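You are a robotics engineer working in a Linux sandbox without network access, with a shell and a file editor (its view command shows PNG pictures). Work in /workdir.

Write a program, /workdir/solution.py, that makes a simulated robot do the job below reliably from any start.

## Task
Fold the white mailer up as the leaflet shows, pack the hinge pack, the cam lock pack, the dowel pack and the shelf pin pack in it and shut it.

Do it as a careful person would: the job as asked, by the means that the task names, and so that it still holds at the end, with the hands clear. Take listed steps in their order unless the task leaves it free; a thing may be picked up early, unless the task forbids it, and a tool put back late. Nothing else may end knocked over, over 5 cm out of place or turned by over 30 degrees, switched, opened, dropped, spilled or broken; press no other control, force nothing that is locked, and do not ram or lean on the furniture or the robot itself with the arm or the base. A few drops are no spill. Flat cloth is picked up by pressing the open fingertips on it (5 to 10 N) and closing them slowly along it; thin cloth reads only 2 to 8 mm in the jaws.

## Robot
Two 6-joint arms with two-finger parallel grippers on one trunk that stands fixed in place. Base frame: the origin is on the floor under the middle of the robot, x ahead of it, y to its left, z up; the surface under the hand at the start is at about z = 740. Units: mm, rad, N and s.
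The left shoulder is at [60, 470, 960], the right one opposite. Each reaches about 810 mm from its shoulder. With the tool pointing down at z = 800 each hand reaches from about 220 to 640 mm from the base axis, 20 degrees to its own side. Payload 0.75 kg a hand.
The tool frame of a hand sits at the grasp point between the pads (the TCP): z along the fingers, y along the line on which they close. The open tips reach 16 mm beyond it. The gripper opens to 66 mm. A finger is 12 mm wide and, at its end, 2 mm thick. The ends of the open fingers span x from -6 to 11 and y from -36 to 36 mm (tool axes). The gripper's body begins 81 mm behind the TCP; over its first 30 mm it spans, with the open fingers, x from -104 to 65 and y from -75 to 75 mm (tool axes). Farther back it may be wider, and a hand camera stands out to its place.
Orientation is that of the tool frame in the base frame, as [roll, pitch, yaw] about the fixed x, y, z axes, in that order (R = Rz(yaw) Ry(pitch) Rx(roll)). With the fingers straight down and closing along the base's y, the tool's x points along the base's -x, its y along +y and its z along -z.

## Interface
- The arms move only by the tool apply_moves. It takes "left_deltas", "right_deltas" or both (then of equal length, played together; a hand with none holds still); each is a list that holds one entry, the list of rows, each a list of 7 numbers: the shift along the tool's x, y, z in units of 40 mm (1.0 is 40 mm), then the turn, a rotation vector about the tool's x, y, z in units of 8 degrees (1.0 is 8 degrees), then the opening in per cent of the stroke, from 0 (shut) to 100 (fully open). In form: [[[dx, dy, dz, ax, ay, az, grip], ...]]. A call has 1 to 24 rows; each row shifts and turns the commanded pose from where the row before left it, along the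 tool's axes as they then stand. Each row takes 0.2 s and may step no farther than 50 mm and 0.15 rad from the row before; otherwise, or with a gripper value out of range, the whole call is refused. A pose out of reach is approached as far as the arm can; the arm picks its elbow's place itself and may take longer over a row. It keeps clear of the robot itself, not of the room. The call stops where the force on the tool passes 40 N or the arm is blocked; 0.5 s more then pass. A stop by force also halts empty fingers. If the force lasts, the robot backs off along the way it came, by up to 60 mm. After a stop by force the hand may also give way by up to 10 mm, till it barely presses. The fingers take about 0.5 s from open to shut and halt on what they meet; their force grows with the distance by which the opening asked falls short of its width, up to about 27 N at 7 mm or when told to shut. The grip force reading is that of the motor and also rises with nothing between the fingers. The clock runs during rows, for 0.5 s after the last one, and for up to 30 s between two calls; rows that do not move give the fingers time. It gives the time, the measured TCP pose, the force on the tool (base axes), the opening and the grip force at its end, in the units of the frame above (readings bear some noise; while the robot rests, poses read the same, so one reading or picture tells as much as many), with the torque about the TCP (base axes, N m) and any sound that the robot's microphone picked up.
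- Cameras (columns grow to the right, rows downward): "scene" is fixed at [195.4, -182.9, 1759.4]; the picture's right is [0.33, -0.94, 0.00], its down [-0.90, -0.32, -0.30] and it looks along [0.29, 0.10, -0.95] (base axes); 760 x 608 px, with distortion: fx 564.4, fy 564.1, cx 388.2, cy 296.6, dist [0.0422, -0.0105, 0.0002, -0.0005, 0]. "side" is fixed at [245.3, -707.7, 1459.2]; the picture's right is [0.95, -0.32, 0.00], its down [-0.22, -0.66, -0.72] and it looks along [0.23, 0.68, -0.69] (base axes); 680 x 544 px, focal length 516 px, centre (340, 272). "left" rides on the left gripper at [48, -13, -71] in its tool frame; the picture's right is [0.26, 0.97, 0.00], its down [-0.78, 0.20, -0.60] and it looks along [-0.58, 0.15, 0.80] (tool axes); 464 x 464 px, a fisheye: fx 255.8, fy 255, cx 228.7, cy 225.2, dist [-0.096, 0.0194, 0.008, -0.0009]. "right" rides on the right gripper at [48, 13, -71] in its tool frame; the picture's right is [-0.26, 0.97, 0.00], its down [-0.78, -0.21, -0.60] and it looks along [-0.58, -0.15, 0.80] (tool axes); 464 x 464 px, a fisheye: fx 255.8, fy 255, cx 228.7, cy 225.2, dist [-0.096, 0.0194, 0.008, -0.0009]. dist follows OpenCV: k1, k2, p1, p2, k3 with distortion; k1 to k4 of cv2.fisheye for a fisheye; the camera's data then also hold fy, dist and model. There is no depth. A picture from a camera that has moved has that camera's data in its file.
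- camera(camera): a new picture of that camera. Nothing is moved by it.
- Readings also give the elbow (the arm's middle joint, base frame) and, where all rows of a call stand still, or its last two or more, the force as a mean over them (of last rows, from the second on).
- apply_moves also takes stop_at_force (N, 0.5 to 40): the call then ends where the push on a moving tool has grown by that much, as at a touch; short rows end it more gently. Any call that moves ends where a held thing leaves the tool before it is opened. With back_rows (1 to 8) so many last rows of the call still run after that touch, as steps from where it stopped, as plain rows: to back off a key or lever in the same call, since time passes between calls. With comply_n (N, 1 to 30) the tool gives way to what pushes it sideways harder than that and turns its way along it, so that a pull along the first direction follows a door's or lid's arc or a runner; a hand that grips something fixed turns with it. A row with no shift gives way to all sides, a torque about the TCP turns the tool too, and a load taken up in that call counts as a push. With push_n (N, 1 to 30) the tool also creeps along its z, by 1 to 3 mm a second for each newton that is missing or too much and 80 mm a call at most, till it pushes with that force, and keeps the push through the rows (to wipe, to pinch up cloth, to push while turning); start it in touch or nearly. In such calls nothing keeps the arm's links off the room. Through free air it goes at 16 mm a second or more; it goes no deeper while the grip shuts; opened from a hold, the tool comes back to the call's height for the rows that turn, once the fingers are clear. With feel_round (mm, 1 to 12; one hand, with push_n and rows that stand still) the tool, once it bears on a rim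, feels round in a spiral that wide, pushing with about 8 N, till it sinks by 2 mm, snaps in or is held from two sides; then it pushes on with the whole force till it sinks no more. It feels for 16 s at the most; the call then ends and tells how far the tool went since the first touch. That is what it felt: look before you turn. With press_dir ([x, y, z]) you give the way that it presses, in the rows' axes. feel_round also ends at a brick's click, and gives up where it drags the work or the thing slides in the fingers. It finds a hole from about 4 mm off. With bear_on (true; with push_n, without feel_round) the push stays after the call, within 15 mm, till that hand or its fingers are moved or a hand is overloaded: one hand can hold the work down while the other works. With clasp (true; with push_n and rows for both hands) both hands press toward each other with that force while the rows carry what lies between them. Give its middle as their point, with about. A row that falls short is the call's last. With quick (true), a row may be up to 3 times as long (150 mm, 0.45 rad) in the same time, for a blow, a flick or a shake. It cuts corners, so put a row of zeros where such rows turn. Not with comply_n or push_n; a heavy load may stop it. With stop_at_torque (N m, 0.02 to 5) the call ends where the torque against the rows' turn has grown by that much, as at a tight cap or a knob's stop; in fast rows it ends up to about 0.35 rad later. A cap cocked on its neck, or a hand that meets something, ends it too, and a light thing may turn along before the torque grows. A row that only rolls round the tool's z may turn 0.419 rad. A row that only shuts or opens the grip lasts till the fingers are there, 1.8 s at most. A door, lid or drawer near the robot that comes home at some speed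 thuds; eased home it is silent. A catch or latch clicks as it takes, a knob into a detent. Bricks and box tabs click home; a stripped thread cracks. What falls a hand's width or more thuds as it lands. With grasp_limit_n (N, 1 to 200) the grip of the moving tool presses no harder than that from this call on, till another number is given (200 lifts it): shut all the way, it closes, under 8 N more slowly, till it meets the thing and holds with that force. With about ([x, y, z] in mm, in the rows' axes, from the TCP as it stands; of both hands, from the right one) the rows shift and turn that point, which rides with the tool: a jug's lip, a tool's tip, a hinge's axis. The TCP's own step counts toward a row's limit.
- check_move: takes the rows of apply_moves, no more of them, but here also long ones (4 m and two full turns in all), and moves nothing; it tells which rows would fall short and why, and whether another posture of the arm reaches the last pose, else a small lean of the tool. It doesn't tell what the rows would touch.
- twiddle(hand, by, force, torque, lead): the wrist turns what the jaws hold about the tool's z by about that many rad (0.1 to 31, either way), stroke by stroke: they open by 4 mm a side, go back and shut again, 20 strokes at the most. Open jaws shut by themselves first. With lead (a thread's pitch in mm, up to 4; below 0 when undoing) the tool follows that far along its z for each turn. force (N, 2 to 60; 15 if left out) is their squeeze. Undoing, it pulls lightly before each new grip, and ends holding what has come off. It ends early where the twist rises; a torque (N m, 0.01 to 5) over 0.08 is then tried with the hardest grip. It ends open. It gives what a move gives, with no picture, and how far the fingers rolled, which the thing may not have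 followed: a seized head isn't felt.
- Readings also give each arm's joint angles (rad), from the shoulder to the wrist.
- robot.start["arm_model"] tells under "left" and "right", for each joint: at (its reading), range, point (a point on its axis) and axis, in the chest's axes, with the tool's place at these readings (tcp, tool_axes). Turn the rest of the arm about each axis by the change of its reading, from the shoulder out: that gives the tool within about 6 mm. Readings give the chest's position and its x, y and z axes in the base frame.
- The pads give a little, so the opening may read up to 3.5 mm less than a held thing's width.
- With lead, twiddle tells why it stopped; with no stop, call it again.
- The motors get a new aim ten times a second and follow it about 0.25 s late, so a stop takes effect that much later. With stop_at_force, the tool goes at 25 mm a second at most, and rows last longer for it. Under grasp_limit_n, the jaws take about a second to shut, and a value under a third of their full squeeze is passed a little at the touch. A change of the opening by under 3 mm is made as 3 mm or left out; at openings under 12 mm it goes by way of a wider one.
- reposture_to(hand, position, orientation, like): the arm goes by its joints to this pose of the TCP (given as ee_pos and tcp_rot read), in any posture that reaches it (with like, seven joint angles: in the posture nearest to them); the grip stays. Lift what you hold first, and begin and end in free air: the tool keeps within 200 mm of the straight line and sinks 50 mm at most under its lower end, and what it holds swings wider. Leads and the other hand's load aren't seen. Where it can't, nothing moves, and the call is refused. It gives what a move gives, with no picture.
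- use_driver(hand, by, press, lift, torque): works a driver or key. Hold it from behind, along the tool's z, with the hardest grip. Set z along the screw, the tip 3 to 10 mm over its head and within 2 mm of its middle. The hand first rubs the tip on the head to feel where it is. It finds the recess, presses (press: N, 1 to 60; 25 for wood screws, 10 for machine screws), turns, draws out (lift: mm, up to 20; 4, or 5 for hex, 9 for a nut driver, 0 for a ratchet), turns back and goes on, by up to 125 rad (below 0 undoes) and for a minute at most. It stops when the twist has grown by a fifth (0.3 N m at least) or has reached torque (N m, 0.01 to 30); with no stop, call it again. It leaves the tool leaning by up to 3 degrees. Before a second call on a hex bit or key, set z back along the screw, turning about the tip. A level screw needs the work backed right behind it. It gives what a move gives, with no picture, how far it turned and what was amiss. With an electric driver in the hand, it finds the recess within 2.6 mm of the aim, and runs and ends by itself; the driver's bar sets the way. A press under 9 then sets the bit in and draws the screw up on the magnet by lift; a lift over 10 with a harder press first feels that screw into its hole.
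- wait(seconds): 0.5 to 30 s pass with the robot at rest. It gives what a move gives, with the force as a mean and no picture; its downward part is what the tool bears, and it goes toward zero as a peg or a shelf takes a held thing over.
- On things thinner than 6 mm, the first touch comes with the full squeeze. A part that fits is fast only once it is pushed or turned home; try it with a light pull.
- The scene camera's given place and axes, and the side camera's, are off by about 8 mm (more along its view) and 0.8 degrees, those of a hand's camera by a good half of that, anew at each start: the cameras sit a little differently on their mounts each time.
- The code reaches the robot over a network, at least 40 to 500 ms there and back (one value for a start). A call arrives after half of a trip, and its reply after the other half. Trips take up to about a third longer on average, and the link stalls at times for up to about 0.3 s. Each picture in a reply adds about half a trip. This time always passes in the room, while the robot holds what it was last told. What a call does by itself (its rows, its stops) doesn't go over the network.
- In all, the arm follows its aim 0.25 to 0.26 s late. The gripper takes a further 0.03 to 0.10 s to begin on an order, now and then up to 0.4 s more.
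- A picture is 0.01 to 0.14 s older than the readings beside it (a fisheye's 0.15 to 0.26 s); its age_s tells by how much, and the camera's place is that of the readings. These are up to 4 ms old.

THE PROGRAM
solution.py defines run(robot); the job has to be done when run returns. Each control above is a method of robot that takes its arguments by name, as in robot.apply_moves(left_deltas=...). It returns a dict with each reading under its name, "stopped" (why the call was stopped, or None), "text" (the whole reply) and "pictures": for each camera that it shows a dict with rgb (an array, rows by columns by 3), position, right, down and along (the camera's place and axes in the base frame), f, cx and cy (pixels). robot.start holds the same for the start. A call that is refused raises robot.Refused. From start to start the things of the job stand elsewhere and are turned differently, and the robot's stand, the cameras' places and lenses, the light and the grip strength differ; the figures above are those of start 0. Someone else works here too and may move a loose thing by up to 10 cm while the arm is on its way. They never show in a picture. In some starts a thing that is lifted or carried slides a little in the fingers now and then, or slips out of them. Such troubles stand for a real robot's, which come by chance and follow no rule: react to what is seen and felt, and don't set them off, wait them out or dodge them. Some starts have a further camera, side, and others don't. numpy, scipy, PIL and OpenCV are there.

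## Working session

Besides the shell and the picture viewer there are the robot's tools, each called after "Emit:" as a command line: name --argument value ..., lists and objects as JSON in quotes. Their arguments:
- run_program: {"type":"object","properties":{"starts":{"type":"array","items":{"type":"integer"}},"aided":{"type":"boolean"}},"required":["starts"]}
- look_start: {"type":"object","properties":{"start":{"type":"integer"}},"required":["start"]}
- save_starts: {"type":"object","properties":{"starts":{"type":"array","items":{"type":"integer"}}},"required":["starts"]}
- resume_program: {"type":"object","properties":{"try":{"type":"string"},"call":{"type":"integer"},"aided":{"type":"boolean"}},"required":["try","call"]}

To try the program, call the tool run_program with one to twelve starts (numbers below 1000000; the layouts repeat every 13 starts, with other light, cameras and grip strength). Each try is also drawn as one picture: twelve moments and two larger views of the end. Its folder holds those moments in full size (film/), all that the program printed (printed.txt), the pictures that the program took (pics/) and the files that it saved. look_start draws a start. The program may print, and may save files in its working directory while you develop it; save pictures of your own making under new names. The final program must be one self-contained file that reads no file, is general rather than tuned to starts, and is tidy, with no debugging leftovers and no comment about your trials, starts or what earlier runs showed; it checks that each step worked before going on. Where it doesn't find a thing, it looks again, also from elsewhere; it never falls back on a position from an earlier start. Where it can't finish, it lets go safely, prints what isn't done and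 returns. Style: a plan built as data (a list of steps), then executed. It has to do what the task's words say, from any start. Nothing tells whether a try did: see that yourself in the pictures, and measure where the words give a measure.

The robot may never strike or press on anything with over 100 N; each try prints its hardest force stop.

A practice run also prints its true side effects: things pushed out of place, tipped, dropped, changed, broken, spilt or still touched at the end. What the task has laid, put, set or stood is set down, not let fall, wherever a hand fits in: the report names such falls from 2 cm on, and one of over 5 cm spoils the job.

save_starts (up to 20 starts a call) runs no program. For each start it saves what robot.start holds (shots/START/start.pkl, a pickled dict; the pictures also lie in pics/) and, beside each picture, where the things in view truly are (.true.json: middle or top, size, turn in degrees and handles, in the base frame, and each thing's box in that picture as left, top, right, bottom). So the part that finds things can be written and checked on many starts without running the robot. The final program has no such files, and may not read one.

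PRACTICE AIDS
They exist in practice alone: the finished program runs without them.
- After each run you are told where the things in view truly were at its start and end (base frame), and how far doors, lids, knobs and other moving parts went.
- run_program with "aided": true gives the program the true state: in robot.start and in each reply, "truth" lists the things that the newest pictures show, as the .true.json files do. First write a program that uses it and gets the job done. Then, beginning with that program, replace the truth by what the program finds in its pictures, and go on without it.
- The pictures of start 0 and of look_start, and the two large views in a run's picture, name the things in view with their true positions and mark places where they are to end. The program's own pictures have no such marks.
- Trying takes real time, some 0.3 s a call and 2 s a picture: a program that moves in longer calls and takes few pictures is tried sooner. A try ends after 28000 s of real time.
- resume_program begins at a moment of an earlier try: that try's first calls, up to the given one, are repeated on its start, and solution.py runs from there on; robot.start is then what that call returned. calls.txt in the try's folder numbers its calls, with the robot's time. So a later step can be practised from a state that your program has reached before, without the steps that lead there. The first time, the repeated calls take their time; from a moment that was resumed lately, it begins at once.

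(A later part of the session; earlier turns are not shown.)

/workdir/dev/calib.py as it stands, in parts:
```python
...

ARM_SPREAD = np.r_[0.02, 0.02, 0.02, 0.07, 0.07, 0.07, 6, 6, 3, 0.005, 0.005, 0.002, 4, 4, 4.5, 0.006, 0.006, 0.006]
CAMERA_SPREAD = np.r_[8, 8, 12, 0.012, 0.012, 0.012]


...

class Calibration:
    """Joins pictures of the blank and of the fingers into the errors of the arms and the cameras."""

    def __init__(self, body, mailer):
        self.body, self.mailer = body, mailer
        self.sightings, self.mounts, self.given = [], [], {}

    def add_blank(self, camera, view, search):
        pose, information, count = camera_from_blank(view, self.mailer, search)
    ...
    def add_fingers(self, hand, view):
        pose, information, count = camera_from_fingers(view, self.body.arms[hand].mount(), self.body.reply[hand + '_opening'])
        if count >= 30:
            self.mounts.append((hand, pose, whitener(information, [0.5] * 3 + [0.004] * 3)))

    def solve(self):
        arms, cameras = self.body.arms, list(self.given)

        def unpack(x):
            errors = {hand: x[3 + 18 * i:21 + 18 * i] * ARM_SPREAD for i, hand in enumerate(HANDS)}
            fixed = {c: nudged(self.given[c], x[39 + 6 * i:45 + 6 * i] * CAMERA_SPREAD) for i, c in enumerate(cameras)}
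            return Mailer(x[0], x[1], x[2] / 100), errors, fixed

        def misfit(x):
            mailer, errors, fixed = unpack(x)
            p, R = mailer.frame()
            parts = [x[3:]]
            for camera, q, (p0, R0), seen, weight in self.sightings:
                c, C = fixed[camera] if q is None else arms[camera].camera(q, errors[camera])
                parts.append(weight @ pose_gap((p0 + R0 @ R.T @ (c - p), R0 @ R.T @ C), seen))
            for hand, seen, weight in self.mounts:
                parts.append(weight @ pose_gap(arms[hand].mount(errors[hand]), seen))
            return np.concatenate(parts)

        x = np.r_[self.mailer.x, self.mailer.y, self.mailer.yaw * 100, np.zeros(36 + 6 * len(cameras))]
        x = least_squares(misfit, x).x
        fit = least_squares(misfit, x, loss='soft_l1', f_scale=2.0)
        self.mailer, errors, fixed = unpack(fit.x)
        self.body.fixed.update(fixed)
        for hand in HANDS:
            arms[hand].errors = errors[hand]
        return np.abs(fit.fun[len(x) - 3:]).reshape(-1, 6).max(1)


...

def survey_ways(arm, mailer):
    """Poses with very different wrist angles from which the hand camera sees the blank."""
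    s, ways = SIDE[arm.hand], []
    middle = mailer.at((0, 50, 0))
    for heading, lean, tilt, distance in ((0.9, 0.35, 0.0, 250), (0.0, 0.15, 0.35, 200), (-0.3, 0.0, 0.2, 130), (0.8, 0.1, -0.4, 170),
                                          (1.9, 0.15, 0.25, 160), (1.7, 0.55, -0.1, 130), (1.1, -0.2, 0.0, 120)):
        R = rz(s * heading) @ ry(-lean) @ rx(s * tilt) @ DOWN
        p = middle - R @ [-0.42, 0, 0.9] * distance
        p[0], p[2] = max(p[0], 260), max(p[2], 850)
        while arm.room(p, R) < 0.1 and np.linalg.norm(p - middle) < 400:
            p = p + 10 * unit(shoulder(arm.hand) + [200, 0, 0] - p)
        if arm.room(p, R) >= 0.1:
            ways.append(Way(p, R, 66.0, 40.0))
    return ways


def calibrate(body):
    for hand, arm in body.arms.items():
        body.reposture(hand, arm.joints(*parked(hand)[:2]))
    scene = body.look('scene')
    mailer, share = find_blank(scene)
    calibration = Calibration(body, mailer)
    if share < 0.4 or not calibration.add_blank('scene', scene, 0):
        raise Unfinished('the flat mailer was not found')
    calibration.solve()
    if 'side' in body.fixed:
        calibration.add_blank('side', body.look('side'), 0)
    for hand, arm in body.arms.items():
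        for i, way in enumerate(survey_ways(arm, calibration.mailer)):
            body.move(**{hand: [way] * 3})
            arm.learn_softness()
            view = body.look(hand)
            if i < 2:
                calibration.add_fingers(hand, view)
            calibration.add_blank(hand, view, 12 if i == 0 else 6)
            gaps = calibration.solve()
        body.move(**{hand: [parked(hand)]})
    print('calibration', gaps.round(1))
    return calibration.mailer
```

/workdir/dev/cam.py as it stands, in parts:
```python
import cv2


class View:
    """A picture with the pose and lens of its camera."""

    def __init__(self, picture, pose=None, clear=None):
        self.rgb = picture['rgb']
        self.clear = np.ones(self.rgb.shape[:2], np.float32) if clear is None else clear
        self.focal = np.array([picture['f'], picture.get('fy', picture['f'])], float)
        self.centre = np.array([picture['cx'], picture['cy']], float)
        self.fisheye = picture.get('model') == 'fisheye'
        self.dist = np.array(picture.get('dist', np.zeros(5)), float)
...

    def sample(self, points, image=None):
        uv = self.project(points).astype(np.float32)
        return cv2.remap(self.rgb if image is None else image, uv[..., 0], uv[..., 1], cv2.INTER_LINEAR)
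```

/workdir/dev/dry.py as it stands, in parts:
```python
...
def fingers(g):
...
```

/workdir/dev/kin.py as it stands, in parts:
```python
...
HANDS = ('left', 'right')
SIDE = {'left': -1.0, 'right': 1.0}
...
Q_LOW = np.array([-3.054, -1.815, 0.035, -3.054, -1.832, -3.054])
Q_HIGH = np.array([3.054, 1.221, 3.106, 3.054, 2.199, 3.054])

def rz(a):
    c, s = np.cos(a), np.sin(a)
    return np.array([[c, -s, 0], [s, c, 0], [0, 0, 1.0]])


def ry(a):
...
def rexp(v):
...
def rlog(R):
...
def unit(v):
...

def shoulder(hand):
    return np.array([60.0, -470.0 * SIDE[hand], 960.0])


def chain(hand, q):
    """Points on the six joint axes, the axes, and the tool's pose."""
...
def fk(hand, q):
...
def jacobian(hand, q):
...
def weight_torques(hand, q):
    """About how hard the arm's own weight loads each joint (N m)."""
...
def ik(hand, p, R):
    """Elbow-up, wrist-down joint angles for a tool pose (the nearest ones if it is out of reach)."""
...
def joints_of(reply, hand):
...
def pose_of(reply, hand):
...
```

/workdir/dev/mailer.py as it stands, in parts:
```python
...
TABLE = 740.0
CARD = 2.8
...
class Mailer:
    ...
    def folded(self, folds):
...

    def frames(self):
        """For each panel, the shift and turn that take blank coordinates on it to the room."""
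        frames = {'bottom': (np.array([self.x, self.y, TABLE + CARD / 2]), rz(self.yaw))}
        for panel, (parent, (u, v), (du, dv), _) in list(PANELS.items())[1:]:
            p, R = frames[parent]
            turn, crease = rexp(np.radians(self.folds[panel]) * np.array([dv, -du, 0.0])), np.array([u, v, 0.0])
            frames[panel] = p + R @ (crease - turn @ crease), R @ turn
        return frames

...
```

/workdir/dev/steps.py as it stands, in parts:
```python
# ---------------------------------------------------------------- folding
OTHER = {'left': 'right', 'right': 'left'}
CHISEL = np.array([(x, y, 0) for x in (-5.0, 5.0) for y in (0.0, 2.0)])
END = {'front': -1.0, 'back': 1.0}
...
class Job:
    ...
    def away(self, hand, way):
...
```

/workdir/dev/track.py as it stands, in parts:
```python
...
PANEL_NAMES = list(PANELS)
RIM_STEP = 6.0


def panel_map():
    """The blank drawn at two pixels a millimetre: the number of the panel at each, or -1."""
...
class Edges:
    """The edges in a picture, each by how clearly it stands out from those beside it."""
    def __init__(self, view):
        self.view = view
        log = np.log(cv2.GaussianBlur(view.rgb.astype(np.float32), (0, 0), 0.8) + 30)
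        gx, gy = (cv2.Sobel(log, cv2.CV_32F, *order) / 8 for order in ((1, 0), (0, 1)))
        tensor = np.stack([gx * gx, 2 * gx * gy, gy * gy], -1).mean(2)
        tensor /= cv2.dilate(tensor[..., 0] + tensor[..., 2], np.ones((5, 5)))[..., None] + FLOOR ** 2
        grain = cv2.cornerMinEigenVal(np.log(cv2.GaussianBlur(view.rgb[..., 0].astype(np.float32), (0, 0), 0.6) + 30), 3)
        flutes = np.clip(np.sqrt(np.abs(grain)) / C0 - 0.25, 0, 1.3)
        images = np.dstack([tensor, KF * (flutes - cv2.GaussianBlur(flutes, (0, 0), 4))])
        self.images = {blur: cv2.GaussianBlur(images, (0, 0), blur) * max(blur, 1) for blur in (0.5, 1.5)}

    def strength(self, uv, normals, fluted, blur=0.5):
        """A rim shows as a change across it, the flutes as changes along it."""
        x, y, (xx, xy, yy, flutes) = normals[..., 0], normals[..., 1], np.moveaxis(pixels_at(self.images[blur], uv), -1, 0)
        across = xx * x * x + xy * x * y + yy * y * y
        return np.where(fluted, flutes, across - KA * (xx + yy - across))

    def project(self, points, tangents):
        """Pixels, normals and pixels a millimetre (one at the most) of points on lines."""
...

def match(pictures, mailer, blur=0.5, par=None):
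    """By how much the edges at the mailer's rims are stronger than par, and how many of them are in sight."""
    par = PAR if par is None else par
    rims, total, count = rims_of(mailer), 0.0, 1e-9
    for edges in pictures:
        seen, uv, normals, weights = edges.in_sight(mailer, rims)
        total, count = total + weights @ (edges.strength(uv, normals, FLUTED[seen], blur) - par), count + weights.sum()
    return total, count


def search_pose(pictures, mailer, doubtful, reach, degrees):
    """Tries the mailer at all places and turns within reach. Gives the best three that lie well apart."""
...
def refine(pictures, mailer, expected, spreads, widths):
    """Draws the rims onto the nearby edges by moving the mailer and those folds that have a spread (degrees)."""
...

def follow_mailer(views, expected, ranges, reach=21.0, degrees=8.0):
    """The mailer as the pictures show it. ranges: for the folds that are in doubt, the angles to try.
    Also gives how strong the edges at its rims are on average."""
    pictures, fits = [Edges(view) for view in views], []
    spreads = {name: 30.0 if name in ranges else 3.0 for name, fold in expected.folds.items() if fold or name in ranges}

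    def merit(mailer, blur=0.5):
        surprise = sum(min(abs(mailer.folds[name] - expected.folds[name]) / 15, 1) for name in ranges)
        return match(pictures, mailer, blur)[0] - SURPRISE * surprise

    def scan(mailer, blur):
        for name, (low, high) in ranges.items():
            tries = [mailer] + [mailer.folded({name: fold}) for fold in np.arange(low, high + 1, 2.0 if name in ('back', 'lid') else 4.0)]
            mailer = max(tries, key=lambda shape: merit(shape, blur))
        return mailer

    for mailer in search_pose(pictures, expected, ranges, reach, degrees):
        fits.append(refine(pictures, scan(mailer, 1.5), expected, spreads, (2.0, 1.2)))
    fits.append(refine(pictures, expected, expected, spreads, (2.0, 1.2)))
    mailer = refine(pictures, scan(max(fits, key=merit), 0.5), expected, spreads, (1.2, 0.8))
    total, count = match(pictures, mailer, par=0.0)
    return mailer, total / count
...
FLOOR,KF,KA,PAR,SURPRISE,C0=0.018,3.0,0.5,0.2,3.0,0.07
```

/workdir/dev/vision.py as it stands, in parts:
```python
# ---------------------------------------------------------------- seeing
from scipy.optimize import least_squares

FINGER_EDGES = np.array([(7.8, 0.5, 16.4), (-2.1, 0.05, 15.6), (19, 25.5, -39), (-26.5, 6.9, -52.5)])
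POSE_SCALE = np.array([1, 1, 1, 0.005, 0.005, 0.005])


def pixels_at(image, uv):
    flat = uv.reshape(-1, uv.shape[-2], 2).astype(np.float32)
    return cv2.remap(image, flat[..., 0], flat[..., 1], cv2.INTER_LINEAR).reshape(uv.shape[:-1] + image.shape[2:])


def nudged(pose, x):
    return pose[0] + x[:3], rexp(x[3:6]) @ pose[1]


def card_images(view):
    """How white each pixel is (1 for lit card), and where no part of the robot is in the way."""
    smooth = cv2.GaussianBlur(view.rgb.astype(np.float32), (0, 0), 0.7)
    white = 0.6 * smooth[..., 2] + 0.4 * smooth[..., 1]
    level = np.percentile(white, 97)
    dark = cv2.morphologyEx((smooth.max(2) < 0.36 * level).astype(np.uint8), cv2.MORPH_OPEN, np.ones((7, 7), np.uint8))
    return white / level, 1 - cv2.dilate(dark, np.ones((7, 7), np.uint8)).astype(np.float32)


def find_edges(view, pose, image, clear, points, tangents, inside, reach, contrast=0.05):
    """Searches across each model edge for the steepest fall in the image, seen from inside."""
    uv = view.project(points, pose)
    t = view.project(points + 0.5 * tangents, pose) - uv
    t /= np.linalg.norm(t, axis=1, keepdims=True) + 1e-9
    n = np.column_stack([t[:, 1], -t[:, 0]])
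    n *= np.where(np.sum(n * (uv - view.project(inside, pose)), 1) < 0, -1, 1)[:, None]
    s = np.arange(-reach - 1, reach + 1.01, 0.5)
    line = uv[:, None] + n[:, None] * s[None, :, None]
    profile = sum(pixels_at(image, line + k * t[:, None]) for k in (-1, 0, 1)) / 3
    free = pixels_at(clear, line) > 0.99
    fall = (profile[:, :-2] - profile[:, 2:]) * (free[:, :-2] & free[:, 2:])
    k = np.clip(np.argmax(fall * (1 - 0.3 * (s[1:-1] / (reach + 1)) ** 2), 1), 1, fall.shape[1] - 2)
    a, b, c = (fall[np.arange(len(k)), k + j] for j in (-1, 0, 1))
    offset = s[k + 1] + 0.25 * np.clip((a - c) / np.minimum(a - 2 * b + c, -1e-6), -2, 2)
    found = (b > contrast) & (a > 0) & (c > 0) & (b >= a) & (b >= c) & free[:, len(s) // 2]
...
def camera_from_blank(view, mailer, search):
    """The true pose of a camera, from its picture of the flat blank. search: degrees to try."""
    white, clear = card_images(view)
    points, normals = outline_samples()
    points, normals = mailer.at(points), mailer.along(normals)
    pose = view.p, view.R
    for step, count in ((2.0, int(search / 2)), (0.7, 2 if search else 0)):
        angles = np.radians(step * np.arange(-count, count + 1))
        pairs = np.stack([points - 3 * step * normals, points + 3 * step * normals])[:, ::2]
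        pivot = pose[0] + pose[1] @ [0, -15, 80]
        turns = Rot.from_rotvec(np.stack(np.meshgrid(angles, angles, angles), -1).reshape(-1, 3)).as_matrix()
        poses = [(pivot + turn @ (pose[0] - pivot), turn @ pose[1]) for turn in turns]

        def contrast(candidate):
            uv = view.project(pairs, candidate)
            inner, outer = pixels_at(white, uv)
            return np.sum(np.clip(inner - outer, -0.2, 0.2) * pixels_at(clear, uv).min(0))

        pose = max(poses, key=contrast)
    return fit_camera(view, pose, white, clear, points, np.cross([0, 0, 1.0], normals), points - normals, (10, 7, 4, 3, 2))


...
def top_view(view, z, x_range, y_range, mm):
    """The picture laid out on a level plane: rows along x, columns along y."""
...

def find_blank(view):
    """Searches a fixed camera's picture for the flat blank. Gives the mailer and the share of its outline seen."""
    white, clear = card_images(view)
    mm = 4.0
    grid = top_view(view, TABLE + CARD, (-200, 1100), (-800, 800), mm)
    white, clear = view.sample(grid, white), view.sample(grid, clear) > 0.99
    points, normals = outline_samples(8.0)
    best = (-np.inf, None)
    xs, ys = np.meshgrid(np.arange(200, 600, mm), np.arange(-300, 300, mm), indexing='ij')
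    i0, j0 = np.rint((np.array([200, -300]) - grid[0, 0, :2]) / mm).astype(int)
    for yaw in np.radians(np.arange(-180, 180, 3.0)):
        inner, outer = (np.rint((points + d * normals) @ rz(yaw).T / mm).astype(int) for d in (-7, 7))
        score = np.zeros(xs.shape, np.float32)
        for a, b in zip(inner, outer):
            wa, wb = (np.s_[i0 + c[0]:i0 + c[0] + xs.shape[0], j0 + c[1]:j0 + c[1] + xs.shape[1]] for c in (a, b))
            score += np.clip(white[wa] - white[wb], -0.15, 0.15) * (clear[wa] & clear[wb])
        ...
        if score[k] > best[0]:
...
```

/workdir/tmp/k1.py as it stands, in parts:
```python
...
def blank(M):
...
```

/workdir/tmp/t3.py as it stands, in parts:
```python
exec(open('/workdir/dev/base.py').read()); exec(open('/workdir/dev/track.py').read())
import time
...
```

```bash
cd /workdir/dev; cat > head.py <<'E'
"""Folds a roll-end mailer from its flat blank, packs four packs in it and shuts it.

The arms and cameras are first calibrated on the blank. Then the steps of PLAN are carried out one by one; after each
a jointed model of the mailer is fitted to new pictures, and the step is tried again if its folds are not as they
should be. Lengths are in mm, forces in N, folds in degrees.
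"""
import re
from collections import namedtuple

import cv2
import numpy as np
from scipy.optimize import least_squares
from scipy.spatial.distance import cdist
from scipy.spatial.transform import Rotation as Rot


class Unfinished(Exception):
    """The job cannot go on."""


class Mishap(Exception):
    """A step went wrong and has to be tried again."""

E
python3 - <<'E'
import re
s=open('kin.py').read()
s=s[s.index("HANDS ="):]
head,rest=s.split("def rz(a):",1)
geo,rest=("def rz(a):"+rest).split("def shoulder(hand):",1)
s='''# ---------------------------------------------------------------- geometry
OUT, BACK, UP = np.eye(3)
DOWN = np.diag([-1.0, 1.0, -1.0])


'''+geo+'''def nudged(pose, x):
    """A pose, shifted by the first three numbers and turned by the next three."""
    return pose[0] + x[:3], rexp(x[3:6]) @ pose[1]


def pose_gap(a, b):
    return np.r_[a[0] - b[0], rlog(a[1] @ b[1].T)]


def aimed(toward, camera_side):
    """Tool axes with the fingers along one direction and the hand camera (tool x) toward another."""
    z = unit(toward)
    x = unit(np.asarray(camera_side, float) - z * np.dot(camera_side, z))
    return np.column_stack([x, np.cross(z, x), z])


def leaning(degrees, toward):
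    """The direction from the finger ends to the wrist, so far from upright."""
    a = np.radians(degrees)
    return np.cos(a) * UP + np.sin(a) * unit(toward)


def heading(degrees):
    return rz(np.radians(degrees)) @ OUT


# ---------------------------------------------------------------- the arms' joints
'''+head.replace("SIDE =","OTHER = {'left': 'right', 'right': 'left'}\nSIDE =")+"def shoulder(hand):"+rest
s=re.sub(r"def jacobian.*?\n\n\n","",s,flags=re.S)
open('kin.py','w').write(s+'\n')

s=open('cam.py').read().replace("import cv2\n\n\n","# ---------------------------------------------------------------- cameras\n")
s=s.replace('"""A picture with the pose and lens of its camera."""','"""A picture with the pose and lens of its camera. clear is 0 where the camera only ever sees its own hand."""')
s=s[:s.index("    def sample(")].rstrip()+'''


def pixels_at(image, uv):
    flat = uv.reshape(-1, uv.shape[-2], 2).astype(np.float32)
    if not flat.size:
        return np.zeros(uv.shape[:-1] + image.shape[2:])
    return cv2.remap(image, flat[..., 0], flat[..., 1], cv2.INTER_LINEAR).reshape(uv.shape[:-1] + image.shape[2:])


def clear_of_hand(views):
    """What is dark in all of a hand camera's pictures is the hand itself."""
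    light = np.max([cv2.blur(view.rgb.max(2), (3, 3)) / np.percentile(view.rgb.max(2), 70) for view in views], 0)
    hand = cv2.morphologyEx((light < 0.45).astype(np.uint8), cv2.MORPH_CLOSE, np.ones((9, 9), np.uint8))
    return 1 - cv2.dilate(hand, np.ones((11, 11), np.uint8)).astype(np.float32)

'''
open('cam.py','w').write(s)

s=open('vision.py').read()
s=s.replace("seeing\nfrom scipy.optimize import least_squares\n\n","seeing the flat blank and the fingers\n")
s=re.sub(r"def pixels_at.*?def card_images","def card_images",s,flags=re.S)
s=re.sub(r"def top_view.*?def find_blank","def find_blank",s,flags=re.S)
s=s.replace("""    grid = top_view(view, TABLE + CARD, (-200, 1100), (-800, 800), mm)
    white, clear = view.sample(grid, white), view.sample(grid, clear) > 0.99
""","""    grid = np.stack(np.meshgrid(np.arange(-200, 1100, mm), np.arange(-800, 800, mm), [TABLE + CARD], indexing='ij'), -1)[:, :, 0]
    white, clear = pixels_at(white, view.project(grid)), pixels_at(clear, view.project(grid)) > 0.99
""").replace("Searches a fixed camera's picture","Searches a picture").replace("np.cross([0, 0, 1.0], normals)","np.cross(UP, normals)")
open('vision.py','w').write(s.rstrip()+'\n\n')

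s=open('track.py').read()
s=s[:s.index("def follow_mailer")]
s=s.replace("FLOOR ** 2","0.018 ** 2").replace("/ C0 -","/ 0.07 -").replace("KF * (","3 * (").replace("KA * (","0.5 * (")
s=s.replace("par=None):","par=0.2):").replace("    par = PAR if par is None else par\n","")
s=s.replace('"""A rim shows as a change across it, the flutes as changes along it."""','"""A rim shows as a change across it, cut flutes as a row of dashes."""')
s=s.replace("RIM_STEP = 6.0\n","""RIM_STEP = 6.0
FOLD_RANGES = {'front': (0, 110), 'back': (0, 100), 'lid': (-14, 94), 'flap': (0, 124), 'ear': (-40, 110), 'wing': (-8, 128),
               'outer': (0, 92), 'top': (0, 92), 'inner': (0, 92)}
""")
s+='''def follow_mailer(views, before, hopes, reach=21.0, degrees=8.0):
    """The mailer as the pictures show it, and how strong the edges at its rims are on average.
    hopes: for the folds that may have changed, the angles that they should have now."""
    pictures, expected = [Edges(view) for view in views], before.folded(hopes)
    spreads = {name: 30.0 if name in hopes else 3.0 for name, fold in expected.folds.items() if fold or name in hopes}

    def merit(mailer, blur=0.5):
        surprise = sum(min(abs(mailer.folds[name] - hope) / 15, 1) for name, hope in hopes.items())
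        return match(pictures, mailer, blur)[0] - 3 * surprise

    def scan(mailer, blur):
        for name in sorted(hopes, key=PANEL_NAMES.index):
            low, high = FOLD_RANGES[name.split()[-1]]
            tries = [mailer.folded({name: fold}) for fold in np.arange(low, high + 1, 2.0 if name in ('back', 'lid') else 4.0)]
            mailer = max([mailer] + tries, key=lambda shape: merit(shape, blur))
        return mailer

    places = search_pose(pictures[:1] if reach > 50 else pictures, expected, hopes, reach, degrees)
    starts = [expected, before, places[0].folded(before.folds)] + [scan(mailer, 1.5) for mailer in places]
    best = max((refine(pictures, mailer, expected, spreads, (2.0, 1.2)) for mailer in starts), key=merit)
    best = refine(pictures, scan(best, 0.5), expected, spreads, (1.2, 0.8))
    total, count = match(pictures, best, par=0.0)
    return best, total / count

'''
open('track.py','w').write(s)
E
cat > motion.py <<'E'
# ---------------------------------------------------------------- moving
TIP = np.array([2.8, 0.0, 16.0])
STIFFNESS = np.array([75.0, 250, 220, 25, 85, 15])
FRICTION = np.array([0.15, 0.95, 0.75, 0.04, 0.12, 0.06])
SOFTNESS = np.array([[0, 2.5, 2.6, 8, 14, 0], [3.5, 10.5, 7.7, 3.5, 2.5, 5.5]]).T / 1000
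SOFTNESS_SPREAD = np.array([[1, 1, 1, 6, 8, 1], [1, 2.5, 2, 2, 1, 3]]).T / 1000

# A way point: the middle of the finger ends, the tool's axes, the opening in mm, mm per row to get there,
# and the force with which the fingers push on what they touch there.
Way = namedtuple('Way', 'p R grip pace push', defaults=(None, 30.0, (0.0, 0.0, 0.0)))


def backed(way, distance, pace=30.0):
    """The same pose, drawn back along the fingers."""
    return Way(way.p - distance * way.R[:, 2], way.R, way.grip, pace)


def lifted(way, height, pace=30.0):
    return Way(way.p + height * UP, way.R, way.grip, pace)


def parked(hand):
    return Way(np.array([290.0, -480 * SIDE[hand], 985.0]), DOWN, 66.0, 40.0)


class Arm:
    """One arm, with what has been learnt about the errors of its readings and the softness of its joints."""

    def __init__(self, hand, start):
        self.hand = hand
        tool, view = pose_of(start, hand), View(start['pictures'][hand])
        self.given_mount = tool[1].T @ (view.p - tool[0]), tool[1].T @ view.R
        self.errors, self.clear = np.zeros(18), None
        self.command = tool
        self.reading = self.aim = joints_of(start, hand)
        self.drag, self.trim, self.push = np.zeros(6), np.zeros(6), np.zeros(3)
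        self.softness, self.rests = SOFTNESS.copy(), []
        self.grip, self.lost = 66.0, True

    def tool(self, q, errors=None):
        e = self.errors if errors is None else errors
        p, R = fk(self.hand, q + e[:6])
        lean, base = rexp(e[9:12]), shoulder(self.hand)
        return lean @ (p - base) + base + e[6:9], lean @ R

    def mount(self, errors=None):
        return nudged(self.given_mount, (self.errors if errors is None else errors)[12:])

    def camera(self, q, errors=None):
        (p, R), (m, M) = self.tool(q, errors), self.mount(errors)
        return p + R @ m, R @ M

    def tip(self, q=None):
        p, R = self.tool(self.reading if q is None else q)
        return Way(p + R @ TIP, R, self.grip)

    def joints(self, p, R):
        lean, base = rexp(self.errors[9:12]), shoulder(self.hand)
        return ik(self.hand, lean.T @ (p - R @ TIP - base - self.errors[6:9]) + base, lean.T @ R) - self.errors[:6]

    def room(self, p, R):
        """The smallest distance (rad) of any joint from its stop or of the wrist from lying straight."""
        q = self.joints(p, R)
        if np.linalg.norm(self.tip(q).p - p) > 0.5:
            return -1.0
        return min(np.min(q - Q_LOW), np.min(Q_HIGH - q), q[4] - 0.15)

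    def learn_softness(self):
        """From a rest in free air: how far each joint sags under load and lags behind its command."""
        self.rests.append((weight_torques(self.hand, self.reading), -self.drag, self.reading - ik(self.hand, *self.command)))
        load, lag, miss = np.transpose(self.rests, (1, 2, 0))
        for j in range(6):
            rows = np.vstack([np.column_stack([load[j], lag[j]]) / 0.002, np.diag(1 / SOFTNESS_SPREAD[j])])
            self.softness[j] = np.linalg.lstsq(rows, np.r_[miss[j] / 0.002, SOFTNESS[j] / SOFTNESS_SPREAD[j]], rcond=None)[0]

    def restart(self):
        """After a stop the command is only known roughly, from where the arm has sagged to."""
        self.command = fk(self.hand, self.reading - self.softness[:, 0] * weight_torques(self.hand, self.reading))
        self.aim, self.drag, self.push, self.lost = self.reading, np.zeros(6), np.zeros(3), True

    def track(self, ways):
        """Joint angles, opening and push for each row along the way points. The wrist turns as its joints allow."""
        rows, last = [], self.tip(self.aim)._replace(push=self.push)
        for way in ways:
            grip = last.grip if way.grip is None else way.grip
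            q0, q1 = self.joints(last.p, last.R), self.joints(way.p, way.R)
            turn = max(np.linalg.norm(rlog(last.R.T @ way.R)), 0.9 * np.max(np.abs(q1 - q0)[3:]))
            count = int(np.ceil(max(np.linalg.norm(way.p - last.p), 300 * turn, 1e-3) / way.pace))
            for u in np.arange(1, count + 1) / count:
                rows.append((self.joints(last.p + u * (way.p - last.p), self.tool(q0 + u * (q1 - q0))[1]), grip,
                             (1 - u) * np.asarray(last.push) + u * np.asarray(way.push)))
            last = way._replace(grip=grip)
        return rows

    def row(self, q, grip, push):
        """The interface's row toward these joint angles, led by as much as weight, friction and push take away."""
        self.drag = np.clip(self.drag + (q - self.aim) / 0.0012, -1, 1)
        self.aim, self.grip, self.push = q, grip, push
        points, axes, p, R = chain(self.hand, q)
        torques = np.cross(axes, p + R @ TIP - points) @ push / 1000 + FRICTION * self.drag
        slack = np.maximum(self.softness[:, 1] - FRICTION / STIFFNESS, 0)
        lead = (torques / STIFFNESS + slack * np.clip(torques / FRICTION, -1, 1) + self.trim
                - self.softness[:, 0] * weight_torques(self.hand, q))
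        p, R = fk(self.hand, np.clip(q + lead, Q_LOW, Q_HIGH))
        p0, R0 = self.command
        shift, turn = R0.T @ (p - p0), rlog(R0.T @ R)
        shift, turn = shift * min(1, 49 / (np.linalg.norm(shift) + 1e-9)), turn * min(1, 0.148 / (np.linalg.norm(turn) + 1e-9))
        self.command = p0 + R0 @ shift, R0 @ rexp(turn)
        return [float(v) for v in (*(shift / 40), *(np.degrees(turn) / 8), np.clip(grip / 0.66, 0, 100))]


class Body:
    """Both arms and the cameras."""

    def __init__(self, robot):
        self.robot, self.reply, self.clicks = robot, robot.start, 0
        self.arms = {hand: Arm(hand, robot.start) for hand in HANDS}
        self.fixed = {name: None for name in ('scene', 'side') if name in robot.start['pictures']}

    def call(self, control, **arguments):
        """Gives why the call ended early, or None."""
        try:
            self.reply = getattr(self.robot, control)(**arguments)
        except self.robot.Refused as refusal:
            stop = 'refused: %s' % refusal
        else:
            stop = self.reply['stopped'] or ('a pose is out of reach' if 'out of reach' in self.reply['text'] else None)
            self.clicks += sum(line.count('click') for line in self.reply['text'].splitlines() if 'heard' in line)
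        for hand, arm in self.arms.items():
            arm.reading = joints_of(self.reply, hand)
            if stop:
                arm.restart()
        return stop

    def reposture(self, hand, way):
        """Goes by the joints, which also makes the commanded pose known."""
        arm = self.arms[hand]
        q = arm.joints(way.p, way.R)
        p, R = fk(hand, q)
        stop = self.call('reposture_to', hand=hand, position=p.tolist(), like=np.insert(q, 2, 0.0).tolist(),
                         orientation=Rot.from_matrix(R).as_euler('xyz').tolist())
        if stop:
            raise Mishap(stop)
        arm.command, arm.aim, arm.drag, arm.lost = (p, R), q, np.zeros(6), False

    def move(self, squeeze=None, sliding=False, **ways):
        """Takes hands along their way points. With sliding, card that leaves the jaws does not end the move."""
        tracks = {hand: self.arms[hand].track(path) for hand, path in ways.items()}
        options = {} if squeeze is None else {'grasp_limit_n': squeeze}
        while any(tracks.values()):
            rests = {hand: (arm.aim, arm.grip, arm.push) for hand, arm in self.arms.items()}
            count = min(24, max(map(len, tracks.values())))
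            chunks = {hand: (track + [track[-1] if track else rests[hand]] * count)[:count] for hand, track in tracks.items()}
            stop = self.call('apply_moves', **options, **{
                hand + '_deltas': [[self.arms[hand].row(*row) for row in chunk]] for hand, chunk in chunks.items()})
            if stop and not (sliding and 'held thing' in stop):
                raise Mishap(stop)
            if stop:
                done = int(re.search(r'row (\d+)|$', self.reply['text']).group(1) or count) - 1
                tracks = {hand: [chunks[hand][done]] * 2 + tracks[hand][done:] if hand in chunks else [rests[hand]] * 2 for hand in HANDS}
            else:
                tracks = {hand: track[count:] for hand, track in tracks.items()}

    def opening(self, hand):
        return self.reply[hand + '_opening']

    def look(self, camera):
        picture = self.robot.camera(camera=camera)['pictures'][camera]
        if camera in self.arms:
            arm = self.arms[camera]
            return View(picture, arm.camera(arm.reading), arm.clear)
        return View(picture, self.fixed[camera])

    def look_round(self):
        """Pictures of the table: from the fixed cameras, then from ever new places with the hands."""
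        self.move(**{hand: [parked(hand)] for hand in HANDS})
        yield from map(self.look, self.fixed)
        for x, y, z in ((330.0, 470.0, 985.0), (460.0, 330.0, 1010.0), (300.0, 260.0, 1010.0)):
            self.move(**{hand: [Way(np.array([x, -y * SIDE[hand], z]), ry(-0.4) @ DOWN, 66.0, 40.0)] * 2 for hand in HANDS})
            yield from map(self.look, HANDS)

E
python3 - <<'E'
import re
s=open('calib.py').read()
s=re.sub(r"def pose_gap.*?class Calibration","class Calibration",s,flags=re.S)
s=re.sub(r"def parked.*?def survey_ways","def survey_ways",s,flags=re.S)
s=s.replace("blank\n\nARM_SPREAD","blank\nARM_SPREAD").replace("self.body.reply[hand + '_opening']","self.body.opening(hand)")
s=s.replace("        return np.abs(fit.fun[len(x) - 3:]).reshape(-1, 6).max(1)\n","")
s=s.replace("for heading, lean, tilt, distance in","for turn, lean, tilt, distance in").replace("rz(s * heading)","rz(s * turn)")
s=s[:s.index("def calibrate(")]+'''def calibrate(job):
    """Finds the blank and takes it as a gauge for the arms and the cameras."""
    body = job.body
    body.fixed = dict.fromkeys(body.fixed)
    for hand, arm in body.arms.items():
        arm.errors = np.zeros(18)
        body.reposture(hand, parked(hand))
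    mailer = next((mailer for mailer, share in map(find_blank, body.look_round()) if share > 0.4), None)
    if mailer is None:
        raise Mishap('the flat mailer was not found')
    body.move(**{hand: [parked(hand)] for hand in HANDS})
    calibration = Calibration(body, mailer)
    if not any(calibration.add_blank('scene', body.look('scene'), search) for search in (0, 2)):
        raise Mishap('the scene camera does not show the mailer')
    calibration.solve()
    if 'side' in body.fixed:
        calibration.add_blank('side', body.look('side'), 0)
    for hand, arm in body.arms.items():
        views, sightings = [], 0
        for way in survey_ways(arm, calibration.mailer):
            body.move(**{hand: [way] * 3})
            arm.learn_softness()
            views.append(body.look(hand))
            if len(views) <= 2:
                calibration.add_fingers(hand, views[-1])
            sightings += calibration.add_blank(hand, views[-1], 6 if sightings else 12)
            calibration.solve()
        body.move(**{hand: [parked(hand)]})
        arm.clear = clear_of_hand(views)
        now, clarity = follow_mailer([body.look('scene')], calibration.mailer, {})
        if sightings < 4 or clarity < LEAST_CLARITY or not now.lies_at(calibration.mailer, 2.5, 1.0):
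            raise Mishap('the mailer did not stay in place and in sight')
    job.mailer = calibration.mailer

'''
open('calib.py','w').write(s)
s=open('track.py').read().replace("RIM_STEP = 6.0\n","RIM_STEP = 6.0\nLEAST_CLARITY = 0.36\n"); open('track.py','w').write(s)
s=open('mailer.py').read().replace("    def frames(self):",'''    def lies_at(self, other, mm, degrees):
        return np.hypot(self.x - other.x, self.y - other.y) <= mm and abs(self.yaw - other.yaw) <= np.radians(degrees)

    def frames(self):''').rstrip()+'\n\n'; open('mailer.py','w').write(s)
E
```

```text
(no output)
```

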